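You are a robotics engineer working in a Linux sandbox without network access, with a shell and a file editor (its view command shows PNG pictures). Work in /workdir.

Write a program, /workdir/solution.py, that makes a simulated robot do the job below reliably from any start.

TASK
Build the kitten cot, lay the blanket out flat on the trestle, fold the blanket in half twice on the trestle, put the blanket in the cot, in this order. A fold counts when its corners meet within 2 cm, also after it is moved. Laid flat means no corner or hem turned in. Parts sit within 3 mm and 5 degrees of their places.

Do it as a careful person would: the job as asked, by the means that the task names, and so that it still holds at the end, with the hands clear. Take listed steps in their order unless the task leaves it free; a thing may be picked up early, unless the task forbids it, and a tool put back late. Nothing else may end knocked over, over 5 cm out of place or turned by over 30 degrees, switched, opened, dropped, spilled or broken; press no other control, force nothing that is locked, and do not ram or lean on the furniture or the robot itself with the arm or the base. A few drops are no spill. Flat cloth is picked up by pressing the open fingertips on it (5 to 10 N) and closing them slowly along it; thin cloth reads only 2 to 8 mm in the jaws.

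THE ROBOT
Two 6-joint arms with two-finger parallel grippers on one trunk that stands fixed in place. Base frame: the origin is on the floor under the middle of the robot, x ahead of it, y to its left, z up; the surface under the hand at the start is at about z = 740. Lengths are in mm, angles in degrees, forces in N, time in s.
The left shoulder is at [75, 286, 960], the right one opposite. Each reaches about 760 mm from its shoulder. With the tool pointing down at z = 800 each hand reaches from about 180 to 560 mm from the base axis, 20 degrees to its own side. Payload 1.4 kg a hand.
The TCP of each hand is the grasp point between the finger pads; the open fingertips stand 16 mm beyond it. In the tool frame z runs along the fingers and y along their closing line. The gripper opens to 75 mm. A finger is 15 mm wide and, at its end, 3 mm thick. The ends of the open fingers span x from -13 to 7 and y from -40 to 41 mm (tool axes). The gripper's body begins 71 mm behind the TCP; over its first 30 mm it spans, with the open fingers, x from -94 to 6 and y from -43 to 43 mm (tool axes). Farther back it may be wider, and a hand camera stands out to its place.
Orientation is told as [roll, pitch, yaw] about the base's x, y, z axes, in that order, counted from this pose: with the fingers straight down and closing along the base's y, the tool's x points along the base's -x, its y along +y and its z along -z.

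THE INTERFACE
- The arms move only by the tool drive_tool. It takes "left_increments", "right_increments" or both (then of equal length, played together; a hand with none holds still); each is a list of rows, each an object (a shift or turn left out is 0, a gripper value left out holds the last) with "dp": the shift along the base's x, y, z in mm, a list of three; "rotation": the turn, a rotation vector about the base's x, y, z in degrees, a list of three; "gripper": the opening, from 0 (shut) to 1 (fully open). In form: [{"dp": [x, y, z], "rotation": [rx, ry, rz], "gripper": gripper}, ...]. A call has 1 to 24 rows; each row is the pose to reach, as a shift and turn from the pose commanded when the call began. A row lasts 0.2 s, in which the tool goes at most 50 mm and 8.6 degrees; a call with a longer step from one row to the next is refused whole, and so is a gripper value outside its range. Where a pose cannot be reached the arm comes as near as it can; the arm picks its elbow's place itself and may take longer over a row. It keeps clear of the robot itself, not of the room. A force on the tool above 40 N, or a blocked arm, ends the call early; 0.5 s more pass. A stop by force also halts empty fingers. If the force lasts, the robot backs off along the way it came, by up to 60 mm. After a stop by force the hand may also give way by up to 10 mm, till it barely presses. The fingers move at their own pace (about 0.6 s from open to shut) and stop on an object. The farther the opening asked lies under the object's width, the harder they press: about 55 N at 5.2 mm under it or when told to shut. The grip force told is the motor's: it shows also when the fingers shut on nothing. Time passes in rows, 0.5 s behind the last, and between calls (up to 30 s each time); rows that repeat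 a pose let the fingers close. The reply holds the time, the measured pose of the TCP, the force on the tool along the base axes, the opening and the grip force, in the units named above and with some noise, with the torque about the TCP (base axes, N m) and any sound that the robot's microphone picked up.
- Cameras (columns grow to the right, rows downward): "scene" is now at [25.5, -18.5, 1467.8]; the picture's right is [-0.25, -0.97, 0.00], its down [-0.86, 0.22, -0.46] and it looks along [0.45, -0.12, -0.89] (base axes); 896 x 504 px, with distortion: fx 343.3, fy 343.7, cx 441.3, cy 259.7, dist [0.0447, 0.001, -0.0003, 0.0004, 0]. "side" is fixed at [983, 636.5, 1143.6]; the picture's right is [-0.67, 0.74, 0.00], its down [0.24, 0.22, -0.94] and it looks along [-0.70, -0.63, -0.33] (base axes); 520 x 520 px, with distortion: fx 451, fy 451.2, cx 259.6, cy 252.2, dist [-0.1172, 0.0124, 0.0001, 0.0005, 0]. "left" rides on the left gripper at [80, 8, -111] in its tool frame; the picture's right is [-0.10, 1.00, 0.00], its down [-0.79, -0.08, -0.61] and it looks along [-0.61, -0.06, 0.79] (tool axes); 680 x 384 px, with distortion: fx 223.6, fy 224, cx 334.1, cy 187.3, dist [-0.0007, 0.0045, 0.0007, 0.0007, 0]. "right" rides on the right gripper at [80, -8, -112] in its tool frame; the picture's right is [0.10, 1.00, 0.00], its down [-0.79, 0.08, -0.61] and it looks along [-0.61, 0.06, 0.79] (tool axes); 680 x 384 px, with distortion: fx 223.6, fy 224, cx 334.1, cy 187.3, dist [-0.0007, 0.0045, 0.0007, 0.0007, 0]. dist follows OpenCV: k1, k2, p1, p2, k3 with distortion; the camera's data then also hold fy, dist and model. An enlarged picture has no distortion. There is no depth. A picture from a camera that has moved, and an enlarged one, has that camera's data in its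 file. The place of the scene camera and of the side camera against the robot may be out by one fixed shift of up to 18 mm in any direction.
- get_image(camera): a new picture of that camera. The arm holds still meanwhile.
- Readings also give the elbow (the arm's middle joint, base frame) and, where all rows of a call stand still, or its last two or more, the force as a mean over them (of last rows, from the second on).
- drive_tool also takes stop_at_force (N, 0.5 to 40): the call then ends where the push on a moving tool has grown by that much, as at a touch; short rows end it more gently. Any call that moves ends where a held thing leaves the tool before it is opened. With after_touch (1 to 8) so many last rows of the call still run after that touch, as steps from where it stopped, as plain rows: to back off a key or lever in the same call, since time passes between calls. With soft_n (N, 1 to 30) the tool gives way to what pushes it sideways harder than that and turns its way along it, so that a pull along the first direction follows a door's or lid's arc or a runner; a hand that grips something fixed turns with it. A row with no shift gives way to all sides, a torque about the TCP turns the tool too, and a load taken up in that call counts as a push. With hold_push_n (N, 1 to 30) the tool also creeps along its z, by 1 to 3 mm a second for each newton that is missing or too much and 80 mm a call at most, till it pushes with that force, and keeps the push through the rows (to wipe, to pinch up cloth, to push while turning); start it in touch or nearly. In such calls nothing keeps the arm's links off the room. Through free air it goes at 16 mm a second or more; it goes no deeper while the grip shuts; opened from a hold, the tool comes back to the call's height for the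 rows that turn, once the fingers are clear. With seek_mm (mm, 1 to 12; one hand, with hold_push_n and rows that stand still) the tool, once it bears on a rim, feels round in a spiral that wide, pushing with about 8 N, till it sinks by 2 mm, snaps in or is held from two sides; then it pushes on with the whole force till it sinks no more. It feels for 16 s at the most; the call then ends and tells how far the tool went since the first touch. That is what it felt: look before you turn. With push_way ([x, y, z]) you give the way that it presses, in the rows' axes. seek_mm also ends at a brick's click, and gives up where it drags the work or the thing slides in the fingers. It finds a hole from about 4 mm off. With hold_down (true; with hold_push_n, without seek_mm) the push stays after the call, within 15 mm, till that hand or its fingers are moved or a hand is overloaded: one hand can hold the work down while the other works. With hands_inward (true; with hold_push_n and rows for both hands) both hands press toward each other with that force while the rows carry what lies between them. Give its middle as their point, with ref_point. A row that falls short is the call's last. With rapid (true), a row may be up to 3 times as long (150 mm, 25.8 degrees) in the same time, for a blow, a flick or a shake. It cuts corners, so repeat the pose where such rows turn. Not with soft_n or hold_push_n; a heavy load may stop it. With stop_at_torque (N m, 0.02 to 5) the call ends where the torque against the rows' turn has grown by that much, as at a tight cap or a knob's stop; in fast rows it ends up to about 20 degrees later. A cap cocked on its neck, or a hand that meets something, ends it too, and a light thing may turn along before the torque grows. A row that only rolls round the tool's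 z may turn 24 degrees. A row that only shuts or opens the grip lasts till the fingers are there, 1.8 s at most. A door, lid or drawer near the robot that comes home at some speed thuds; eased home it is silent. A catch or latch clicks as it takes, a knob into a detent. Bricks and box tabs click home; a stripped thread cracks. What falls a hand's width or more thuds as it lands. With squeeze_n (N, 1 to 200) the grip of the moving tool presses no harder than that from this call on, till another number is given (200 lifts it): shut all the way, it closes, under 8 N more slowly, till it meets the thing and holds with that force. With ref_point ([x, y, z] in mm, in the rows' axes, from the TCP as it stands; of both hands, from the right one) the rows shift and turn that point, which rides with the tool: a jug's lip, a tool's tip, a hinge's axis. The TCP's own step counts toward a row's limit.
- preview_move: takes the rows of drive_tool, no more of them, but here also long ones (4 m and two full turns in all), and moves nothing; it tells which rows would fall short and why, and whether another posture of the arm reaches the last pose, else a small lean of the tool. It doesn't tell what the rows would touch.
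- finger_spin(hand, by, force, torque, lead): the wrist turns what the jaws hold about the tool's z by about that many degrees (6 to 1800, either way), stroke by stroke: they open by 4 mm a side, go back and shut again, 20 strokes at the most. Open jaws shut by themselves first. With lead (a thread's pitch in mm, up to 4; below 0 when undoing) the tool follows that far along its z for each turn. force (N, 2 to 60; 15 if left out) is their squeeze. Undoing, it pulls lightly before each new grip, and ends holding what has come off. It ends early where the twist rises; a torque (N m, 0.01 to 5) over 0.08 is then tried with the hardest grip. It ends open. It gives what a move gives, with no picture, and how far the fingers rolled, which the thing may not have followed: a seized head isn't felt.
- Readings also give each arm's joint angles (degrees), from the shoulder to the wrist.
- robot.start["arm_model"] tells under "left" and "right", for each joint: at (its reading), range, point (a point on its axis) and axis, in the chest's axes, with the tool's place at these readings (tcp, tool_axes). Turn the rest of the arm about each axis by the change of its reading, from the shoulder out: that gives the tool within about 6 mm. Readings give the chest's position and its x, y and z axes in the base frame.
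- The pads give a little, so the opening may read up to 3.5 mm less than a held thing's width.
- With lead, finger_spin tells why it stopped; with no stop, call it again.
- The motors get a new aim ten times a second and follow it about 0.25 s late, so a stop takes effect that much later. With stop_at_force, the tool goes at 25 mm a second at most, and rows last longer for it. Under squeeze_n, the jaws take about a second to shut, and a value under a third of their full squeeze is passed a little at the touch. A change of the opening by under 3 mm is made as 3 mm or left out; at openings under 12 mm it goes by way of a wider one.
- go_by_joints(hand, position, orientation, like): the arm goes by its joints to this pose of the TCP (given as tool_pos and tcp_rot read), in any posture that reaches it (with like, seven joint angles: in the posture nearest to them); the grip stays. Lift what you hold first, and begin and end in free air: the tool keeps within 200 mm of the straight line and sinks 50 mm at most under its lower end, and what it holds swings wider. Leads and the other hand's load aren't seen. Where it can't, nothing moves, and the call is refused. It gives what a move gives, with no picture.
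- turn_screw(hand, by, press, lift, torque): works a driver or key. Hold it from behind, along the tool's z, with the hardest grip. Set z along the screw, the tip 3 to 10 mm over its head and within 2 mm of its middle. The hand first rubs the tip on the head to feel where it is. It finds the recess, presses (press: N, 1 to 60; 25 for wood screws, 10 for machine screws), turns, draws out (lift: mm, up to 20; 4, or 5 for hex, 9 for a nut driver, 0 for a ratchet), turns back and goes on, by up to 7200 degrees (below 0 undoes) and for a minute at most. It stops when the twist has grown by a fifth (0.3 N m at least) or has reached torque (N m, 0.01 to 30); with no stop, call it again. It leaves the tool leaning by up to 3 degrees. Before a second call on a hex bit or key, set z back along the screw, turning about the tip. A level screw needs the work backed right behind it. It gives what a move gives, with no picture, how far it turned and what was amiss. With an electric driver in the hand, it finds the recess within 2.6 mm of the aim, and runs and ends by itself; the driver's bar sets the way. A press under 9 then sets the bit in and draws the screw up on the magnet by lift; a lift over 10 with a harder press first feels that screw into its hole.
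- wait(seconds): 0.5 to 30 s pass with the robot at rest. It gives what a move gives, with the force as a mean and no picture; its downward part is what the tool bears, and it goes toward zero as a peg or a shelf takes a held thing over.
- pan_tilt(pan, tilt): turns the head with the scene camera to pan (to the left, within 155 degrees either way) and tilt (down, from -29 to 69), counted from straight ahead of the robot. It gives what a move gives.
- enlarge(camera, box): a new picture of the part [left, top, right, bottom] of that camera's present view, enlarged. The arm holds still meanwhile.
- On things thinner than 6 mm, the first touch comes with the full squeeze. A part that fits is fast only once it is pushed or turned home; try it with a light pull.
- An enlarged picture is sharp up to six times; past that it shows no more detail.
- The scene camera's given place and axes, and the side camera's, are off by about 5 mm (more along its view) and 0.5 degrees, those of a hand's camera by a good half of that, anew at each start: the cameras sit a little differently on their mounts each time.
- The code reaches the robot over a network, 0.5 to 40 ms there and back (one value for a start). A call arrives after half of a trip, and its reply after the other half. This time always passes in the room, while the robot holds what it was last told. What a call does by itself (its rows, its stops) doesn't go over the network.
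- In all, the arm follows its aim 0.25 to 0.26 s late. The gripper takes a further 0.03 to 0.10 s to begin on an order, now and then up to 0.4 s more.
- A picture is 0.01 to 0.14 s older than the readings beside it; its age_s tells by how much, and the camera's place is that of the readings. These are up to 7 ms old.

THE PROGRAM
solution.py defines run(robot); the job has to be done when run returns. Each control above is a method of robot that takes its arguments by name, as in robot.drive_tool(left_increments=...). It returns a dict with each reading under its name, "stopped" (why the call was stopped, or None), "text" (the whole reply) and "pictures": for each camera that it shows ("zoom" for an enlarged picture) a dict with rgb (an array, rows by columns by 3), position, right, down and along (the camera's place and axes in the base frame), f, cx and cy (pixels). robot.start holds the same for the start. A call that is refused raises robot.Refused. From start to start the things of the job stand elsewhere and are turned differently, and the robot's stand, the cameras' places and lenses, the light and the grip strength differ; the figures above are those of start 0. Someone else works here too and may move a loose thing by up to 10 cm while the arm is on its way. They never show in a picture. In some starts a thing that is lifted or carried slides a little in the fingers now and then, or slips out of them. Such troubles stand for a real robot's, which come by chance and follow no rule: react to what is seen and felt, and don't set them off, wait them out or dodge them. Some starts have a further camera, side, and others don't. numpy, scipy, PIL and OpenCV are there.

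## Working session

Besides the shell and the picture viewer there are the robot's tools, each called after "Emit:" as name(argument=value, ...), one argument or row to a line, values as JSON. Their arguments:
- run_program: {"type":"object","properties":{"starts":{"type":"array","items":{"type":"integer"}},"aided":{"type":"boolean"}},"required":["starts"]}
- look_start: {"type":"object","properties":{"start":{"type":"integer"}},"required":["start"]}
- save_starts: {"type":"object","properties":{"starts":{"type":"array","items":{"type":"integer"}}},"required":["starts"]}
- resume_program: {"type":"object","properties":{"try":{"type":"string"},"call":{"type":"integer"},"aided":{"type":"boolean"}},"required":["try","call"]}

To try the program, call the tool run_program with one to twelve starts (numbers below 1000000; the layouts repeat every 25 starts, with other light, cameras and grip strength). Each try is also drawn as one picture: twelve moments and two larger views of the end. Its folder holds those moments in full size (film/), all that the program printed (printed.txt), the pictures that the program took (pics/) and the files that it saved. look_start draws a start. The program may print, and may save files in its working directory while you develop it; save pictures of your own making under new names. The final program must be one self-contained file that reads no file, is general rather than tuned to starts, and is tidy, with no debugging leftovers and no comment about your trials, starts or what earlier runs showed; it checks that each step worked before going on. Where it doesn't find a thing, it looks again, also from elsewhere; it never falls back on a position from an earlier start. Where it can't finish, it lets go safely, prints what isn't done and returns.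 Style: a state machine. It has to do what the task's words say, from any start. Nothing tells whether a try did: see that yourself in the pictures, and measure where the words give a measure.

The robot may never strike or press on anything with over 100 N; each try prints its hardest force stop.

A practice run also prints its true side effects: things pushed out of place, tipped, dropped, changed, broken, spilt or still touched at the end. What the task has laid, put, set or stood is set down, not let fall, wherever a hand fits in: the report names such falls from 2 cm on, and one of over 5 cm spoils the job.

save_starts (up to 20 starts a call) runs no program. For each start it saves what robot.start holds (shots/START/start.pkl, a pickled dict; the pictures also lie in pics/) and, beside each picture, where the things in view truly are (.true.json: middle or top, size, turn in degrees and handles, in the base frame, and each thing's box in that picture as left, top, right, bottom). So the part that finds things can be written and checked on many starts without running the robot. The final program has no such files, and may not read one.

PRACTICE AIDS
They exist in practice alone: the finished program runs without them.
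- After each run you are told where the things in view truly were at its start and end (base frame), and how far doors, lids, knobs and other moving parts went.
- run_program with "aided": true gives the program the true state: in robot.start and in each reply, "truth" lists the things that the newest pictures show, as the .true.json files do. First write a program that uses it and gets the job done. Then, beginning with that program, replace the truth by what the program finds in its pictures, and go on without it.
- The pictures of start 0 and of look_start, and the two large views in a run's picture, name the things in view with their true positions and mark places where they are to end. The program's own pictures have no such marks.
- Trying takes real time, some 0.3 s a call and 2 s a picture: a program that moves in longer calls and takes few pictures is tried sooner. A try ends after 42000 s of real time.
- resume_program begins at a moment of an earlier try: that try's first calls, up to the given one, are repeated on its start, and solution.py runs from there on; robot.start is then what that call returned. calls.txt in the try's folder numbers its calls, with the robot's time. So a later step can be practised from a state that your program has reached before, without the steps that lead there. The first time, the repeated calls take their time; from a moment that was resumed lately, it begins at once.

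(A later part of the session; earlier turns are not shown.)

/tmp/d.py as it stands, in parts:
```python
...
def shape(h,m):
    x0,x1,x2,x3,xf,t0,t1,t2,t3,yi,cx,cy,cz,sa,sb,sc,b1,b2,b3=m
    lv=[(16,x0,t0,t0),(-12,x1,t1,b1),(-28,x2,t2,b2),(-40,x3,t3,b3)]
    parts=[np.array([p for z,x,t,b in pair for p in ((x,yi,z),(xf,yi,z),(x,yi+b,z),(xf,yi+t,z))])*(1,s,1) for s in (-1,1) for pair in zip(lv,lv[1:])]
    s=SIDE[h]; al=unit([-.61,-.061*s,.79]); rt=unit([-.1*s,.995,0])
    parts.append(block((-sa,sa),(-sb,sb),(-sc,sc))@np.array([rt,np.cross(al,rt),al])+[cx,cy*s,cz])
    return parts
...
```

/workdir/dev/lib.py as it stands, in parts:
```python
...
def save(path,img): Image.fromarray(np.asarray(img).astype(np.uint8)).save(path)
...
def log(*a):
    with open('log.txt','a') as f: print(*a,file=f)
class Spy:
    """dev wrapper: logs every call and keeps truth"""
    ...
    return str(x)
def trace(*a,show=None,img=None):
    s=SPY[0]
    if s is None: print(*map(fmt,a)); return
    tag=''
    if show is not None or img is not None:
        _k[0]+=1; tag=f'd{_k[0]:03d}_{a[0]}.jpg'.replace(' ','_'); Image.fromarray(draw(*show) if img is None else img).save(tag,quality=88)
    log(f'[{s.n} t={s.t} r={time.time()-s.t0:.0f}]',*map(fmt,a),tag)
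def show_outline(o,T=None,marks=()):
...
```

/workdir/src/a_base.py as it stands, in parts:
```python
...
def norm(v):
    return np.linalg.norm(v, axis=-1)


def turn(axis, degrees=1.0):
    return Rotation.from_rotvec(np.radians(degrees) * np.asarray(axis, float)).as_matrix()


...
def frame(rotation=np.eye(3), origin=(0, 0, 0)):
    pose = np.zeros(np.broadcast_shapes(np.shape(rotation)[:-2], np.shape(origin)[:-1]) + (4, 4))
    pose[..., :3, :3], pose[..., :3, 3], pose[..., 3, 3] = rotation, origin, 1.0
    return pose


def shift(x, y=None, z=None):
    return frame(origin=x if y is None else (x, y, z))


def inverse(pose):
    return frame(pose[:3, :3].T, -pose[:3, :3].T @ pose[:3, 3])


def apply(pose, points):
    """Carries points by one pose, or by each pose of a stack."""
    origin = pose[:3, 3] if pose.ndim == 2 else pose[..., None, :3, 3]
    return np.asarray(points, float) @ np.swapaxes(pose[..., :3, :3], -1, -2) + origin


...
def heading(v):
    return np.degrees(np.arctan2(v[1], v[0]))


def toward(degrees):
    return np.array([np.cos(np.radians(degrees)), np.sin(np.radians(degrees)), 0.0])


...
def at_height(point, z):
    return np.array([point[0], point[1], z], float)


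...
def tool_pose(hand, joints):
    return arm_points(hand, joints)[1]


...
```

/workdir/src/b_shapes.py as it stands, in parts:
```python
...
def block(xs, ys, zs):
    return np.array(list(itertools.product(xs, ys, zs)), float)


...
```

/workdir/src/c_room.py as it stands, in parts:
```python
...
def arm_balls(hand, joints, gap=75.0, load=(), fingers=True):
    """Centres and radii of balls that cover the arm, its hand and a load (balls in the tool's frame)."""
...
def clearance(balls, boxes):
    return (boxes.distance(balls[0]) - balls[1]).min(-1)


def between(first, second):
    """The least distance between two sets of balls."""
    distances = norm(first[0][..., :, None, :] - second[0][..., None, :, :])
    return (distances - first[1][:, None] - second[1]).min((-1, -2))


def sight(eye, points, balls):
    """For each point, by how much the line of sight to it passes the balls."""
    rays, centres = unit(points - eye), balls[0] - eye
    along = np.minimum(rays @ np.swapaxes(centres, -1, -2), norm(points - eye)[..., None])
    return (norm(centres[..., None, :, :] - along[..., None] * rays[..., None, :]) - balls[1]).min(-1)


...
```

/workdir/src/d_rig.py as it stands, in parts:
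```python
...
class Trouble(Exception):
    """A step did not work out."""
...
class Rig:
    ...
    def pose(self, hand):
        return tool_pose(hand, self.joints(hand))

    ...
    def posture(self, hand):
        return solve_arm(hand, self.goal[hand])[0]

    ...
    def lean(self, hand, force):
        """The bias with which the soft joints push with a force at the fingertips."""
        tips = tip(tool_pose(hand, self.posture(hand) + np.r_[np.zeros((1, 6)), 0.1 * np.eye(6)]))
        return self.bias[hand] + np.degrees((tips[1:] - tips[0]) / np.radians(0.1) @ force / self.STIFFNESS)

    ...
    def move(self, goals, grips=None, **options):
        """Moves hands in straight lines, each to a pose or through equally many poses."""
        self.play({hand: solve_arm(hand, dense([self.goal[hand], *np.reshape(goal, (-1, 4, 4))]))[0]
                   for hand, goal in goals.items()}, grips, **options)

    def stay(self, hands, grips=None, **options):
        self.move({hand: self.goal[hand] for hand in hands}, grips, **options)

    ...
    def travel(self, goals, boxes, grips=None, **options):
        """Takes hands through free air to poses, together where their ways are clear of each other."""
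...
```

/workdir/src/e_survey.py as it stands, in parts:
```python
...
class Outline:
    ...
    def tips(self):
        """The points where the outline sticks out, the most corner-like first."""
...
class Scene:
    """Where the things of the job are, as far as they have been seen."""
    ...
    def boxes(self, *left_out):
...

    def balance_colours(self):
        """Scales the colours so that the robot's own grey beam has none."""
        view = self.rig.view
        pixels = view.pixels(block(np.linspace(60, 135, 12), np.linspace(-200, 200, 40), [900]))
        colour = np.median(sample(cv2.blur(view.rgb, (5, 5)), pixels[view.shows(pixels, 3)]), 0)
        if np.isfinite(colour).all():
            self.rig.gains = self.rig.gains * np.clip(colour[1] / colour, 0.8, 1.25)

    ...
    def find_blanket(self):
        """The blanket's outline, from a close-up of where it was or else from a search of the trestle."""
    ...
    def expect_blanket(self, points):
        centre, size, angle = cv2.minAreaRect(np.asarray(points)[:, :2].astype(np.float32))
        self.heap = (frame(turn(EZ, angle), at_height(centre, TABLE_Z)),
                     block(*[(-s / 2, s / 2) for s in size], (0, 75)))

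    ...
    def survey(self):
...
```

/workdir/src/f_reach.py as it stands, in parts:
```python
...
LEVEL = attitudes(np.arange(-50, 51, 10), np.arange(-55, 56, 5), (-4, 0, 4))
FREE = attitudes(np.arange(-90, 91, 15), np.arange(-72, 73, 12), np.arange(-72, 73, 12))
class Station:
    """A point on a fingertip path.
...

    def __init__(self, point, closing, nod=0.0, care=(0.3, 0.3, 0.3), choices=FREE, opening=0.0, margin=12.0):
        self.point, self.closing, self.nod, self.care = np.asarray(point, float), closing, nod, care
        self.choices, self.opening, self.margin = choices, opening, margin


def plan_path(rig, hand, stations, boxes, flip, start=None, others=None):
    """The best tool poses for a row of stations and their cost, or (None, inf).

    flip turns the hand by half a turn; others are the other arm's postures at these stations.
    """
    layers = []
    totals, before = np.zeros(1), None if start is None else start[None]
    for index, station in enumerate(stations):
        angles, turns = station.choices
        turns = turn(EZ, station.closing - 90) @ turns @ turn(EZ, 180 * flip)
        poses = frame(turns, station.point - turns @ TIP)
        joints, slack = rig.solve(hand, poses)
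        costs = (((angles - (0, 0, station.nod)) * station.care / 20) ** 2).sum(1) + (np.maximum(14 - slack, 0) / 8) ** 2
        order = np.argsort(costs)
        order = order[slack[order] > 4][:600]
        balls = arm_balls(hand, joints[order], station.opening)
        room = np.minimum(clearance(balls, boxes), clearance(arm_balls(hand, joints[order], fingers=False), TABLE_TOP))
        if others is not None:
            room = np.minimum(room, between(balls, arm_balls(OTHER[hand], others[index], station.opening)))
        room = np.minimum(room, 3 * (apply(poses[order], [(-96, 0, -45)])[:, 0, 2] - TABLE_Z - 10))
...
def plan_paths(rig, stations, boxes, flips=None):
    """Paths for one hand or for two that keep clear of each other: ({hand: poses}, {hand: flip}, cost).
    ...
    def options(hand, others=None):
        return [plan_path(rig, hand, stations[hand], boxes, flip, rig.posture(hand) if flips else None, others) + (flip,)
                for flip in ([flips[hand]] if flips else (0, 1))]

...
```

View /tmp/m.png

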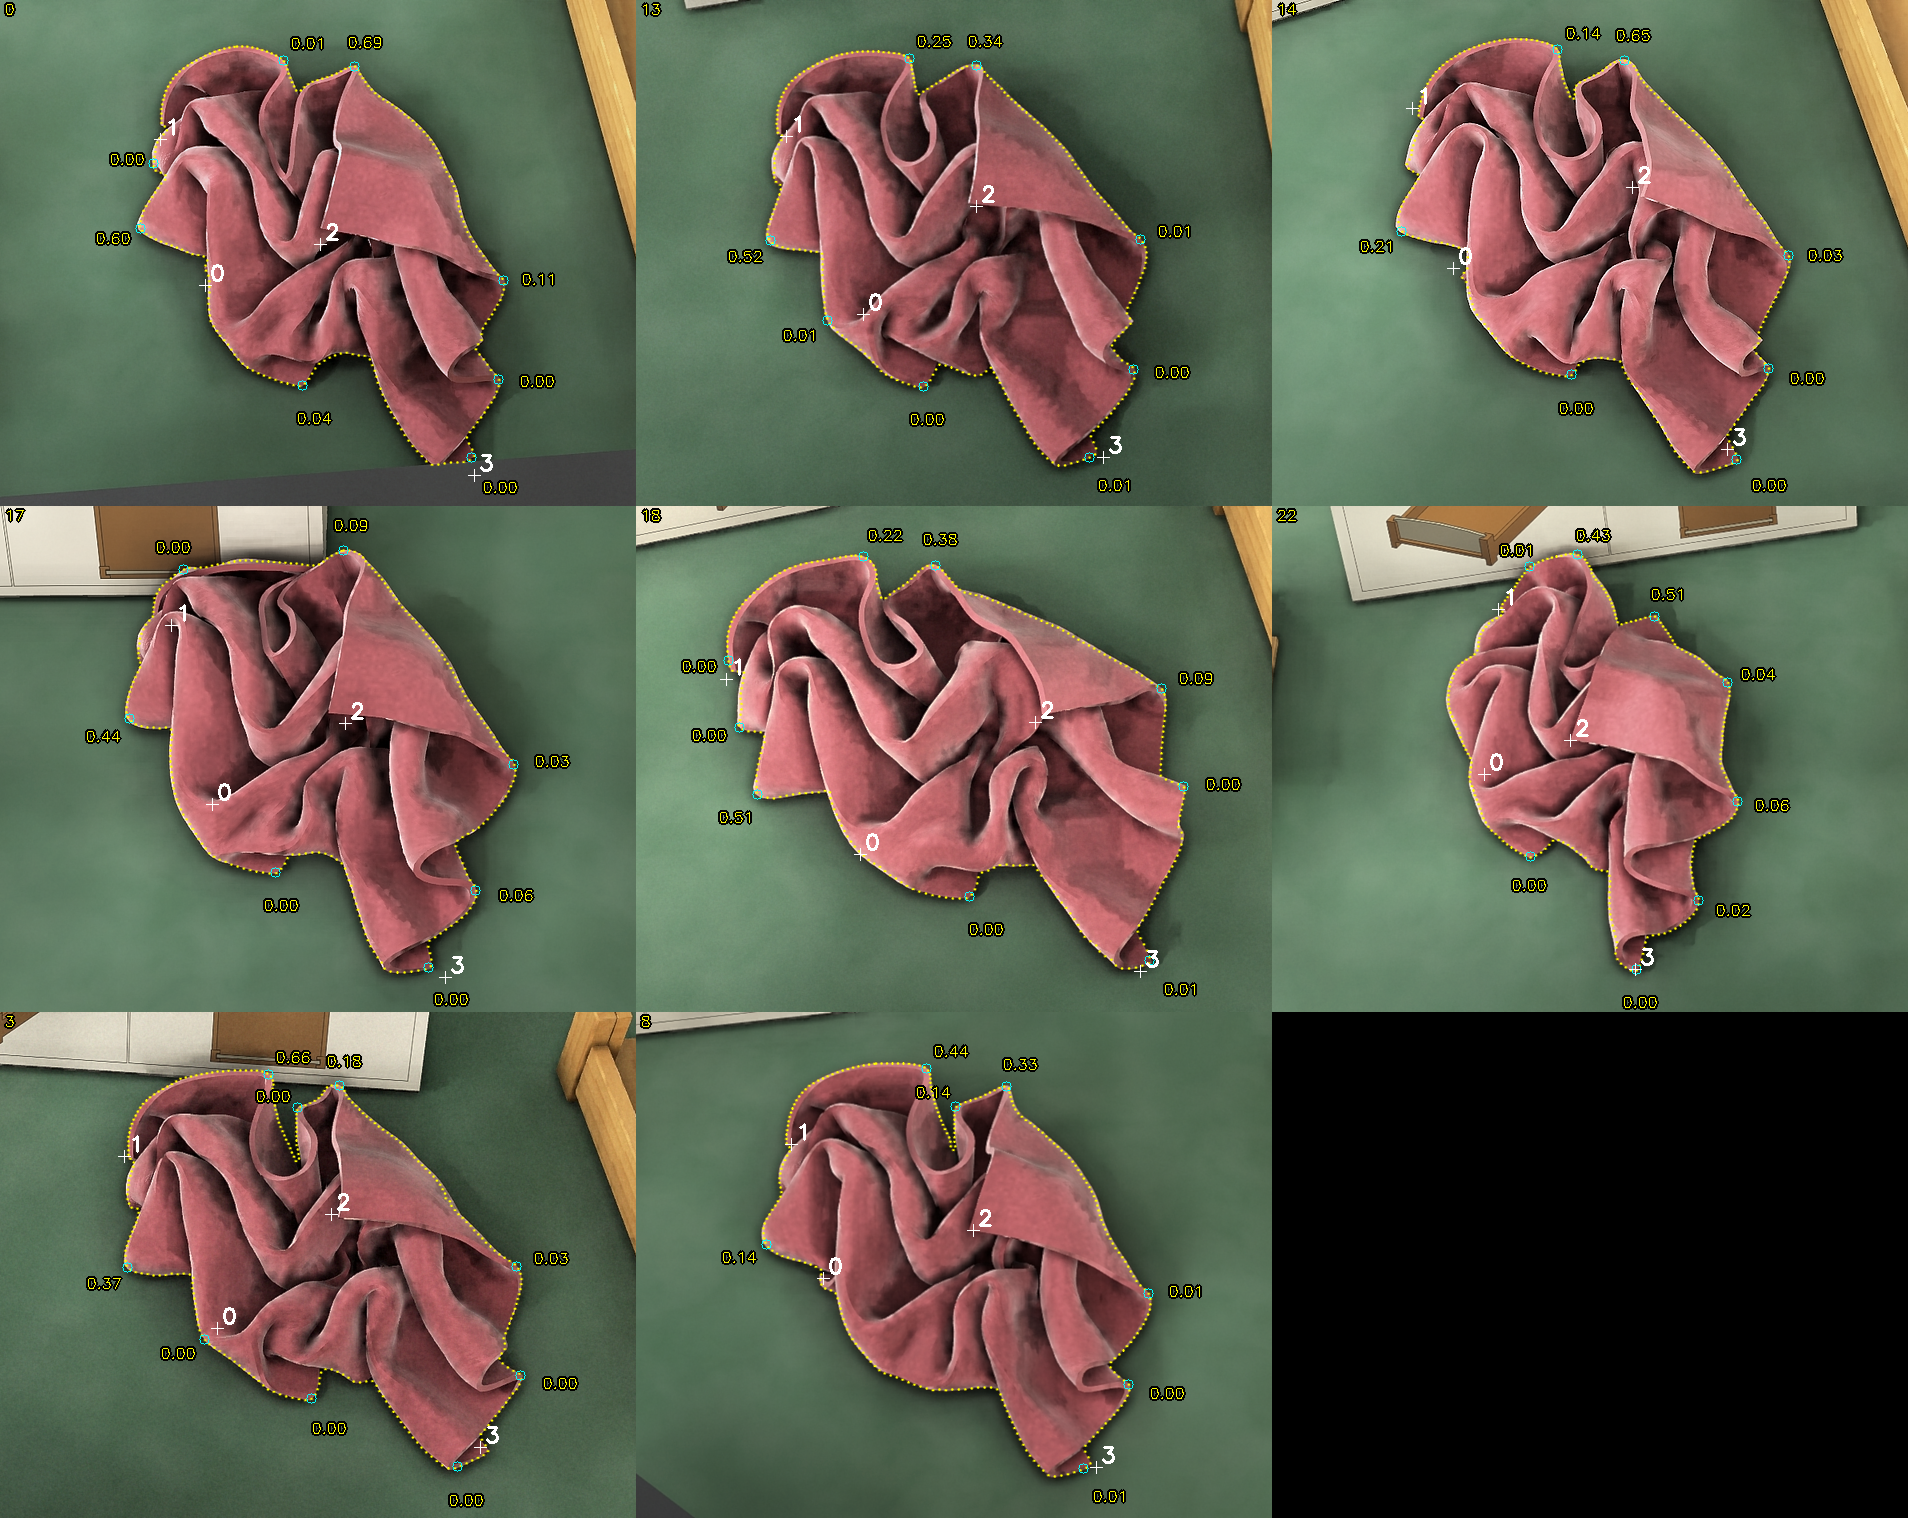

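```bash
cd /workdir; python - <<'E'
p='/workdir/src/f_reach.py'; s=open(p).read()
s=s.replace("choices=FREE, opening=0.0, margin=12.0):","choices=FREE, opening=0.0, margin=12.0,\n                 back=0.0):")
s=s.replace("self.choices, self.opening, self.margin = choices, opening, margin","self.choices, self.opening, self.margin, self.back = choices, opening, margin, back")
s=s.replace('''        turns = turn(EZ, station.closing - 90) @ turns @ turn(EZ, 180 * flip)
        poses = frame(turns, station.point - turns @ TIP)
''','''        turns = turn(EZ, station.closing - 90) @ turns
        poses = frame(turns @ turn(EZ, 180 * flip), station.point - turns @ (TIP + station.back * EY))
''')
open(p,'w').write(s)
p='/workdir/src/e_survey.py'; s=open(p).read()
s=s.replace('''    def balance_colours(self):''','''    def step_aside(self, hands, points):
        """Moves arms as little as it takes for the head camera to see the points."""
        rig, goals = self.rig, {}
        for hand in hands:
            if sight(rig.view.eye, points, rig.balls(hand)).min() > 12:
                continue
            now = rig.posture(hand)
            joints = np.array([(SIDE[hand] * swing, *bends, 0, np.clip(now[5] + SIDE[hand] * swing - now[0], -100, 100))
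                               for swing in range(-40, 146, 5)
                               for bends in ((-12, 110, 70), (10, 95, 65), (35, 60, 70), (60, 30, 60))], float)
            balls = arm_balls(hand, joints)
            costs = (np.abs(joints - now).max(1) + 6 * np.maximum(15 - sight(rig.view.eye, points, balls).min(1), 0)
                     + 1e3 * (np.minimum(clearance(balls, self.boxes()), between(balls, rig.balls(OTHER[hand]))) < 35))
            goals[hand] = tool_pose(hand, joints[np.argmin(costs)])
        if goals:
            rig.travel(goals, self.boxes())

    def balance_colours(self):''')
open(p,'w').write(s)
E
cat > src/g_cloth.py <<'E'


# ---------------------------------------------------------------- handling the blanket

LONG, SHORT = 440.0, 360.0


class Cloth:
    """Pinches, carries and lays the blanket."""

    def __init__(self, rig, scene):
        self.rig, self.scene = rig, scene
        self.flips, self.spot = {}, None
        self.P = dict(opening=60, press=7, pivot=20, back=5, rows=7)

    def at(self, away, left, up=0.0):
        return apply(self.spot, (away, left, up))

    def way(self, degrees=0.0):
        return heading(self.spot[:3, 0]) + degrees

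    def room(self, points):
        """How far points on the trestle are from its edges, from the things on it and from being hidden."""
        scene, eye = self.scene, self.rig.view.eye
        edges = (scene.table_size / 2 - 8 - np.abs(apply(inverse(scene.table), points)[..., :2])).min(-1)
        over_beam = eye + (points - eye) * (eye[2] - 899) / (eye[2] - TABLE_Z)
        return np.minimum.reduce([edges, scene.boxes("table", "blanket").distance(points + 10 * EZ),
                                  BODY.distance(over_beam) + 5])

    def choose_spot(self):
        scene = self.scene
        cover = block(np.linspace(-SHORT / 2, SHORT / 2, 10), np.linspace(-LONG / 2, LONG / 2, 12), [0])
        spots = scene.table @ np.concatenate([frame(turn(EZ, yaw), block(np.arange(-190, -60, 8), np.arange(-80, 200, 8), [0]))
                                              for yaw in range(-15, 16, 3)])
        room = self.room(apply(spots, cover)).min(1)
        scores = np.minimum(room, 20 + room / 3) - 0.1 * norm(spots[:, :2, 3] - (300, 0))
        self.spot = spots[np.argmax(scores)]
        trace("spot", self.spot[:3, 3], self.way(), room[np.argmax(scores)])

    def look(self):
        region = apply(self.spot, block(np.linspace(-170, 190, 5), np.linspace(-230, 230, 6), [0]))
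        self.scene.expect_blanket(region)
        self.scene.step_aside([hand for hand in HANDS if hand not in self.flips], region)
        outline = self.scene.find_blanket()
        trace("blanket", outline.area / LONG / SHORT, outline=outline)
        return outline

    def plan(self, stations, flips=None):
        paths, flips, cost = plan_paths(self.rig, stations, self.scene.boxes("table", "blanket"), flips)
        trace("plan", flips, cost)
        if not np.isfinite(cost):
            raise Trouble("the blanket is out of reach")
        return paths, flips

    def pinch(self, targets):
        """Presses the open fingertips on the cloth at (point, inward heading) and closes them slowly."""
        rig, stations, P = self.rig, {}, self.P
        for hand, (point, inward) in targets.items():
            point = at_height(point, TABLE_Z) + P["pivot"] * toward(inward)
            stations[hand] = [Station(point + up * EZ, inward, 0, care, choices, P["opening"], 6, P["back"])
                              for up, care, choices in ((95, (0.4, 0.2, 0.4), FREE), (2, (1, 0.7, 4), LEVEL))]
        paths, flips = self.plan(stations)
        rig.travel({hand: path[0] for hand, path in paths.items()}, self.scene.boxes(),
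                   dict.fromkeys(paths, P["opening"]), more=True)
        rig.move({hand: shift(22 * EZ) @ path[1] for hand, path in paths.items()})
        rig.move({hand: path[1] for hand, path in paths.items()}, bias=rig.sag(paths), more=True)
        free = {hand: rig.bias[hand] for hand in paths}
        rig.stay(paths, bias={hand: rig.lean(hand, -P["press"] * EZ) for hand in paths}, rows=2)
        trace("pressed", [(tip(rig.pose(h)) - tip(rig.goal[h]), rig.goal[h][:3, 2]) for h in paths], hands=list(paths))
        rig.stay(paths, dict.fromkeys(paths, (P["opening"], 0)), rows=P["rows"], more=True)
        rig.stay(paths, rows=2, more=True)
        rig.move({hand: path[0] for hand, path in paths.items()}, bias=free)
        trace("pinched", [rig.gap(hand) for hand in paths], hands=list(paths))
        self.flips.update({hand: flips[hand] for hand in paths if rig.gap(hand) > 0.8})
        return all(hand in self.flips for hand in paths)

    def carry(self, stations, **options):
        self.rig.move(self.plan(stations, self.flips)[0], **options)
        if not options.get("more") and any(self.rig.gap(hand) < 0.8 for hand in stations):
            raise Trouble("the blanket slipped out")

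    def line(self, course, **options):
        """Stations for both hands from rows of (away, span, up)."""
        return {hand: [Station(self.at(away, SIDE[hand] * span / 2, up), self.way(), care=(0.2, 0.2, 0.2), **options)
                       for away, span, up in course] for hand in HANDS}

    def span(self):
        return norm(tip(self.rig.pose("left")) - tip(self.rig.pose("right")))

    def stretch(self, away, span, up):
        """Parts the hands until the cloth between them is taut, and gives its length."""
        rig = self.rig
        self.carry(self.line([(away, span, up)]))
        while span - self.span() < 22 and span < 640:
            trace("span", span, self.span())
            span += 40
            rig.move({hand: shift(20 * SIDE[hand] * self.spot[:3, 1]) @ rig.goal[hand] for hand in HANDS})
        trace("taut", span, self.span(), hands=["side", "scene"])
        return self.span()

    def let_go(self, hands, outward=None):
        rig = self.rig
        rig.stay(hands, dict.fromkeys(hands, 40), rows=3, more=True)
        stations = {}
        for hand in hands:
            closing = heading(rig.goal[hand][:3, 1]) + 180 * self.flips[hand]
            point = tip(rig.goal[hand]) + (0 if outward is None else 15 * toward(outward[hand]))
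            stations[hand] = [Station(point + up * EZ, closing, care=(0.3, 0.1, 0.1), opening=40, margin=2) for up in (30, 100)]
        rig.move(self.plan(stations, self.flips)[0])
        for hand in hands:
            del self.flips[hand]

    def grab(self, choose):
        for _ in range(3):
            targets = {hand: target for hand, target in choose(self.look()).items() if hand not in self.flips}
            if self.pinch(targets):
                return
        raise Trouble("the fingers got no hold of the blanket")

    def open_out(self, first):
        second = OTHER[first]
        side = SIDE[second]

        def outermost(outline):
            best = max(outline.tips(), key=lambda t: norm(t.point - outline.points.mean(0)) - 0.25 * t.point[0])
            return {first: (best.point, heading(outline.points[norm(outline.points - best.point) < 70].mean(0) - best.point))}

        self.grab(outermost)
        start = tip(self.rig.goal[first])
        self.carry({first: [Station(point, self.way(), care=(0.1, 0.15, 0.15)) for point in [
            at_height((start + self.at(0, 0)) / 2, TABLE_Z + 300), self.at(-70, 150 * side, 590), self.at(-55, 80 * side, 530),
            self.at(-30, -60 * side, 370), self.at(0, -190 * side, 170)]]})

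        def tail(outline):
            best = max(outline.tips(), key=lambda t: t.point @ toward(self.way(105 * side)))
            return {second: (best.point, best.inward)}

        self.grab(tail)
        length = self.stretch(110, max(self.span(), 420), 400)
        self.carry(self.line([(110, length + 5, 320), (-30, length + 5, 200), (-130, length - 10, 140)]), more=True)
        self.carry({first: [Station(self.at(-140, -190 * side, 30), self.way(), care=(0.1, 0.2, 0.2))]}, more=True)
        self.let_go([first])

        def apex(outline):
            held = tip(self.rig.pose(second))
            def distance(t):
                away, left, _ = (t.point - held) @ self.spot[:3, :3]
                return np.hypot(left, away + held[2] - TABLE_Z - 40)
            trace("apex", [(round(distance(t)), round(t.score, 2)) for t in outline.tips()])
            best = max(outline.tips(), key=lambda t: (t.score + 0.02) * np.exp(-((distance(t) - LONG + 15) / 50) ** 2))
            return {first: (best.point, best.inward)}

        self.grab(apex)

    def lay_out(self):
        length = self.stretch(170, 380, 420) + 8
        stations = self.line([(190, length, 360), (60, length, 240), (-70, length, 110)])
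        for hand in HANDS:
            stations[hand].append(Station(self.at(-SHORT / 2 + 18, SIDE[hand] * length / 2, 10), self.way(-30 * SIDE[hand]),
                                          care=(0.4, 0.5, 0.5), opening=40))
        self.carry(stations)
        trace("laid", hands=["left", "right"])
        self.let_go(HANDS, {hand: self.way(135 * SIDE[hand]) for hand in HANDS})
E
python - <<'E'
p='/workdir/dev/lib.py'; s=open(p).read()
s=s.replace("def trace(*a,show=None,img=None):","def trace(*a,show=None,img=None,outline=None,hands=()):")
s=s.replace("    tag=''\n","""    tag=''
    if outline is not None:
        img=show_outline(outline,s.T); pickle.dump((s.n,outline.points,s.T.get('blanket')),open(f'o{s.n:03d}.pkl','wb'))
    if hands and VERBOSE[0]:
        ims=[np.asarray(s.get_image(camera=h)['pictures'][h]['rgb']).astype(np.uint8) for h in hands if h in s.start['pictures']]
        ims=[cv2.resize(i[120:384,190:490],(575,506),interpolation=cv2.INTER_CUBIC) if i.shape[0]==384 else cv2.resize(i,(506,506)) if i.shape[0]==520 else cv2.resize(i[:,150:750],(600,506)) for i in ims]
        img=np.concatenate(ims,1)
    if (outline is not None or hands) and 'blanket' in s.T: a=a+('TRUE',np.array(s.T['blanket']['own_corners']).astype(int).tolist(),s.T['blanket'].get('lies_open'))
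""")
s+='''
VERBOSE=[True]
import traceback
def guard(f):
    def run(robot):
        try: f(Spy(robot))
        except Exception as e:
            tb=traceback.extract_tb(e.__traceback__); log('EXC',repr(e)[:300],[(t.name,t.lineno) for t in tb[1:]])
    return run
'''
open(p,'w').write(s)
E
cat > dev/sheet.py <<'E'
import sys,glob
from PIL import Image, ImageDraw
# usage: sheet.py height files... -> /tmp/m.png, packed in rows
h=int(sys.argv[1]); W=1900; x=y=0; out=[]
for f in sys.argv[2:]:
    i=Image.open(f).convert('RGB'); i=i.resize((int(i.width*h/i.height),h),Image.LANCZOS)
    ImageDraw.Draw(i).text((3,3),f.split('start')[-1].replace('.jpg',''),fill=(255,255,0),stroke_width=1,stroke_fill=(0,0,0),font_size=14)
    if x+i.width>W: x=0;y+=h+2
    out.append((i,x,y)); x+=i.width+3
m=Image.new('RGB',(W if y else x,y+h))
for i,a,b in out: m.paste(i,(a,b))
m.save('/tmp/m.png')
E
cat > solution.py <<'E'
import sys; sys.path.insert(0,'/workdir/dev')
from lib import *
@guard
def run(robot):
    g=Rig(robot); sc=Scene(g); sc.survey(); c=Cloth(g,sc); c.choose_spot()
    c.open_out('right'); c.lay_out(); c.look()
E
```

```text
(no output)
```

Emit:
run_program(
  starts=[13,18],
  aided=true,
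)

```text
start 13: the program ran to its end; ended at 156 s after 84 calls; force stops 0; side effects: kb blanket is still touched; picture: runs/011_start13/film.png
truly, at the start (base frame, mm): headboard middle [379.0, 435.0, 820.0], turned 20.0 degrees; footboard middle [396.0, 388.0, 781.0], turned 20.0 degrees; blanket middle [426.0, 14.0, 764.0], its own corners [[366.0, 67.0, 743.0], [500.0, 126.0, 754.0], [414.0, -8.0, 799.0], [269.0, -83.0, 743.0]], 23% lying open; trestle top [580.0, 50.0, 740.0], turned -90.0 degrees; cot top [435.0, -370.0, 768.0], turned -90.0 degrees; board rack middle [387.0, 411.0, 753.0], turned 20.0 degrees; kitten cot middle [435.0, -370.0, 782.0], turned -90.0 degrees
truly, at the end (base frame, mm): headboard middle [379.0, 435.0, 820.0], turned 20.0 degrees; footboard middle [396.0, 388.0, 781.0], turned 20.0 degrees; blanket middle [587.0, 89.0, 1032.0], its own corners [[520.0, 306.0, 916.0], [601.0, 275.0, 1059.0], [581.0, -205.0, 1159.0], [579.0, -111.0, 801.0]], 9% lying open; trestle top [580.0, 50.0, 740.0], turned -90.0 degrees; cot top [435.0, -370.0, 768.0], turned -90.0 degrees; cot leaflet middle [755.0, 17.0, 873.0], turned -80.0 degrees; kitten cot middle [435.0, -370.0, 782.0], turned -90.0 degrees

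start 18: the program ran to its end; ended at 141 s after 86 calls; force stops 0; side effects: none; picture: runs/011_start18/film.png
truly, at the start (base frame, mm): headboard middle [534.0, 410.0, 820.0], turned -5.0 degrees; footboard middle [529.0, 360.0, 781.0], turned -5.0 degrees; blanket middle [435.0, -99.0, 764.0], its own corners [[366.0, -48.0, 747.0], [493.0, 24.0, 754.0], [411.0, -156.0, 803.0], [278.0, -197.0, 743.0]], 23% lying open; trestle top [580.0, -50.0, 740.0], turned -90.0 degrees; cot top [435.0, -470.0, 768.0], turned -90.0 degrees; board rack middle [532.0, 385.0, 753.0], turned -5.0 degrees; kitten cot middle [435.0, -470.0, 782.0], turned -90.0 degrees
truly, at the end (base frame, mm): headboard middle [534.0, 410.0, 820.0], turned -5.0 degrees; footboard middle [529.0, 360.0, 781.0], turned -5.0 degrees; blanket middle [384.0, 61.0, 746.0], its own corners [[454.0, 217.0, 743.0], [339.0, 269.0, 747.0], [272.0, -216.0, 757.0], [592.0, -151.0, 743.0]], 70% lying open; trestle top [580.0, -50.0, 740.0], turned -90.0 degrees; cot top [435.0, -470.0, 768.0], turned -90.0 degrees; kitten cot middle [435.0, -470.0, 782.0], turned -90.0 degrees; cot leaflet middle [726.0, -60.0, 873.0], turned -82.0 degrees; board rack middle [532.0, 385.0, 753.0], turned -5.0 degrees
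```

```bash
cd /workdir; for d in runs/011_*; do echo == $d; grep -v "hand \|calibration \(left\|right\) [1-5] \|postures" $d/log.txt | cut -c1-250| tail -50; done
```

```text
== runs/011_start13
[7 t=7.5 r=11] cot [ 439.3 -363.7  753.8] -89.45 0.94 
[7 t=7.5 r=12] leaflet [663.2  16.5 740.4] -79.98 0.77 0.55 
[10 t=7.5 r=15] rack [380.4 422.1 742.1] 20.67 0.57 0.72 
[26 t=36.8 r=46] calibration left 6 [-7.1  8.   1.6  0.   0.2  0.2 -0.9  1.3 -0.1] 9.85 
[40 t=64.3 r=74] calibration right 6 [15.   4.1 -4.4  0.3  0.2  0.2  2.8  0.9  0.7] 9.65 
[42 t=66.8 r=77] calibration right 7 [15.3  4.6 -5.   0.3  0.1  0.2  2.9  0.9  0.9] 10.33 
[44 t=73.6 r=84] spot [415.5  49.  740. ] 0.33 34.31 
[45 t=73.6 r=86] blanket 0.33 TRUE [[366, 67, 743], [500, 126, 754], [414, -8, 799], [269, -83, 743]] 0.23 d001_blanket.jpg
[45 t=73.6 r=86] plan {'right': 1} 0.22 
[49 t=83.8 r=99] pressed [(array([-1.8,  0. , -0.4]), array([ 0.,  0., -1.]))] TRUE [[366, 67, 743], [500, 126, 754], [414, -8, 799], [268, -83, 743]] 0.23 d002_pressed.jpg
[51 t=97.3 r=177] pinched [6.2] TRUE [[366, 67, 743], [500, 126, 754], [399, -31, 798], [280, -80, 831]] 0.25 d003_pinched.jpg
[51 t=97.3 r=177] plan {'right': 1} 4.77 
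[54 t=104.1 r=213] blanket 0.56 TRUE [[251, 35, 743], [428, 143, 743], [403, -162, 743], [415, -147, 909]] 0.39 d004_blanket.jpg
[54 t=104.1 r=213] plan {'left': 1} 0.15 
[57 t=110.3 r=238] pressed [(array([ 1.2, -1.3,  3.8]), array([-0.1,  0. , -1. ]))] TRUE [[251, 36, 743], [429, 143, 743], [403, -162, 743], [415, -147, 909]] 0.38 d005_pressed.jpg
[59 t=119.6 r=301] pinched [4.3] TRUE [[252, 68, 743], [439, 222, 743], [406, -148, 743], [415, -147, 909]] 0.36 d006_pinched.jpg
[59 t=119.6 r=301] plan {'left': 1, 'right': 1} 2.22 
[60 t=122.2 r=314] span 420 411.89 
[61 t=123.2 r=319] span 460 449.66 
[62 t=124.1 r=325] span 500 489.04 
[63 t=125.1 r=333] span 540 521.88 
[66 t=126.0 r=342] taut 580 546.49 TRUE [[519, 196, 912], [543, 346, 1044], [529, -81, 869], [523, -228, 1128]] 0.13 d007_taut.jpg
[66 t=126.0 r=342] plan {'left': 1, 'right': 1} 2.19 
[66 t=126.0 r=342] plan {'right': 1} 0.47 
[66 t=126.0 r=342] plan {'right': 1} 0.20 
[72 t=135.7 r=402] blanket 0.41 TRUE [[283, 149, 743], [250, 288, 787], [441, -92, 743], [271, -191, 747]] 0.32 d008_blanket.jpg
[72 t=135.7 r=402] apex [(464, np.float64(0.98)), (450, np.float64(0.09)), (519, np.float64(0.05)), (192, np.float64(0.04)), (70, np.float64(0.0))] 
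[72 t=135.7 r=402] plan {'right': 0} 0.12 
[75 t=140.0 r=420] pressed [(array([ 0.8,  2.1, -2.5]), array([-0. , -0.1, -1. ]))] TRUE [[283, 149, 743], [250, 288, 787], [441, -92, 744], [271, -191, 747]] 0.32 d009_pressed.jpg
[77 t=148.8 r=454] pinched [2.8] TRUE [[286, 147, 743], [256, 288, 784], [424, -81, 832], [302, -184, 747]] 0.32 d010_pinched.jpg
[77 t=148.8 r=454] plan {'left': 1, 'right': 0} 4.54 
[78 t=152.3 r=469] span 380 377.48 
[79 t=153.3 r=474] span 420 414.30 
[80 t=154.2 r=477] span 460 452.15 
[81 t=155.2 r=480] span 500 483.59 
[84 t=156.1 r=485] taut 540 500.24 TRUE [[521, 311, 917], [602, 275, 1059], [581, -205, 1159], [577, -111, 801]] 0.09 d011_taut.jpg
[84 t=156.1 r=485] plan {'left': 1, 'right': 0} inf 
EXC Trouble('the blanket is out of reach') [('run', 6), ('lay_out', 161), ('carry', 78), ('plan', 52)]
== runs/011_start18
[6 t=6.5 r=11] cot [ 436.8 -474.6  757.1] -89.99 0.95 
[6 t=6.5 r=11] leaflet [634.4 -70.  740.5] -83.43 0.75 0.47 
[9 t=6.5 r=15] rack [527.8 384.3 742.8] -4.89 0.63 0.77 
[22 t=28.6 r=39] calibration left 6 [-16.5   1.5   4.4  -0.1   0.    0.2  -3.7  -0.5  -0.8] 10.67 
[24 t=32.2 r=43] calibration left 7 [-16.    1.2   4.5  -0.    0.    0.3  -3.6  -0.6  -1.1] 12.29 
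[38 t=57.1 r=69] calibration right 6 [ 0.8 -1.6 -0.  -0.   0.2 -0.   1.1 -0.2 -1.1] 5.44 
[41 t=63.5 r=76] calibration right 7 [ 1.5 -1.6 -0.5  0.   0.1 -0.   1.2 -0.3 -0.9] 7.12 
[43 t=70.5 r=83] spot [407.8  16.9 740. ] -0.20 26.35 
[44 t=70.5 r=84] blanket 0.33 TRUE [[366, -48, 747], [493, 24, 754], [411, -156, 803], [278, -197, 743]] 0.23 d001_blanket.jpg
[44 t=70.5 r=84] plan {'right': 1} 0.35 
[48 t=80.6 r=99] pressed [(array([-0.3,  1.1,  1.7]), array([ 0.,  0., -1.]))] TRUE [[366, -48, 747], [493, 24, 754], [411, -156, 803], [278, -195, 746]] 0.23 d002_pressed.jpg
[50 t=85.2 r=128] pinched [6.1] TRUE [[366, -48, 746], [493, 24, 754], [398, -167, 795], [290, -189, 832]] 0.25 d003_pinched.jpg
[50 t=85.2 r=128] plan {'right': 1} 4.13 
[53 t=92.0 r=168] blanket 0.52 TRUE [[319, -13, 743], [416, 169, 743], [400, -151, 743], [409, -164, 910]] 0.34 d004_blanket.jpg
[53 t=92.0 r=168] plan {'left': 1} 0.17 
[56 t=97.9 r=202] pressed [(array([1.2, 0.3, 5.8]), array([-0.1, -0. , -1. ]))] TRUE [[319, -13, 743], [416, 169, 742], [400, -151, 743], [409, -164, 909]] 0.34 d005_pressed.jpg
[58 t=102.1 r=228] pinched [4.2] TRUE [[313, 8, 746], [387, 267, 749], [398, -143, 743], [409, -164, 909]] 0.31 d006_pinched.jpg
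[58 t=102.1 r=228] plan {'left': 1, 'right': 1} 1.96 
[59 t=104.5 r=239] span 425.47 424.08 
[60 t=105.4 r=244] span 465.47 461.90 
[61 t=106.3 r=250] span 505.47 499.25 
[62 t=107.2 r=256] span 545.47 530.59 
[65 t=108.1 r=264] taut 585.47 559.22 TRUE [[504, 161, 896], [517, 253, 1066], [525, -79, 883], [516, -252, 1128]] 0.14 d007_taut.jpg
[65 t=108.1 r=264] plan {'left': 1, 'right': 1} 1.70 
[65 t=108.1 r=264] plan {'right': 1} 0.56 
[65 t=108.1 r=264] plan {'right': 1} 0.19 
[69 t=117.1 r=318] blanket 0.40 TRUE [[303, 104, 743], [264, 255, 802], [425, -90, 743], [290, -232, 759]] 0.30 d008_blanket.jpg
[69 t=117.1 r=318] apex [(448, np.float64(0.77)), (536, np.float64(0.69)), (533, np.float64(0.3)), (438, np.float64(0.14)), (101, np.float64(0.08)), (100, np.float64(0.04)), (201, np.float64(0.0)), (165, np.float64(0.0))] 
[69 t=117.1 r=318] plan {'right': 0} 0.13 
[72 t=121.2 r=347] pressed [(array([0.1, 0.9, 0.5]), array([-0. , -0.1, -1. ]))] TRUE [[303, 104, 743], [264, 255, 802], [425, -90, 743], [290, -232, 759]] 0.30 d009_pressed.jpg
[74 t=125.6 r=375] pinched [3.5] TRUE [[313, 108, 743], [260, 254, 804], [409, -79, 825], [329, -224, 751]] 0.30 d010_pinched.jpg
[74 t=125.6 r=375] plan {'left': 1, 'right': 0} 4.11 
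[75 t=128.7 r=396] span 380 378.11 
[76 t=129.7 r=400] span 420 414.36 
[77 t=130.6 r=404] span 460 448.95 
[80 t=131.5 r=410] taut 500 473.13 TRUE [[523, 224, 896], [572, 259, 1066], [578, -211, 1148], [589, -146, 784]] 0.11 d011_taut.jpg
[80 t=131.5 r=410] plan {'left': 1, 'right': 0} 5.05 
[83 t=136.0 r=434] laid TRUE [[453, 218, 743], [299, 261, 781], [263, -210, 751], [592, -151, 743]] 0.66 d012_laid.jpg
[83 t=136.0 r=434] plan {'left': 1, 'right': 0} 0.49 
[86 t=140.8 r=449] blanket 0.90 TRUE [[454, 217, 743], [339, 269, 747], [272, -216, 757], [592, -151, 743]] 0.70 d013_blanket.jpg
```

```bash
cd /workdir; python dev/sheet.py 340 runs/011_start18/d0*.jpg runs/011_start13/d00[4-8]*.jpg; grep -n "" runs/011_start13/calls.txt | sed -n 45,52p | cut -c1-200
```

```text
45:45 74.7 s enlarge
46:46 80.1 s drive_tool
47:47 82.5 s drive_tool
48:48 83.8 s drive_tool
49:49 83.8 s get_image
50:50 97.3 s drive_tool
51:51 97.3 s get_image
52:52 102.8 s drive_tool
```

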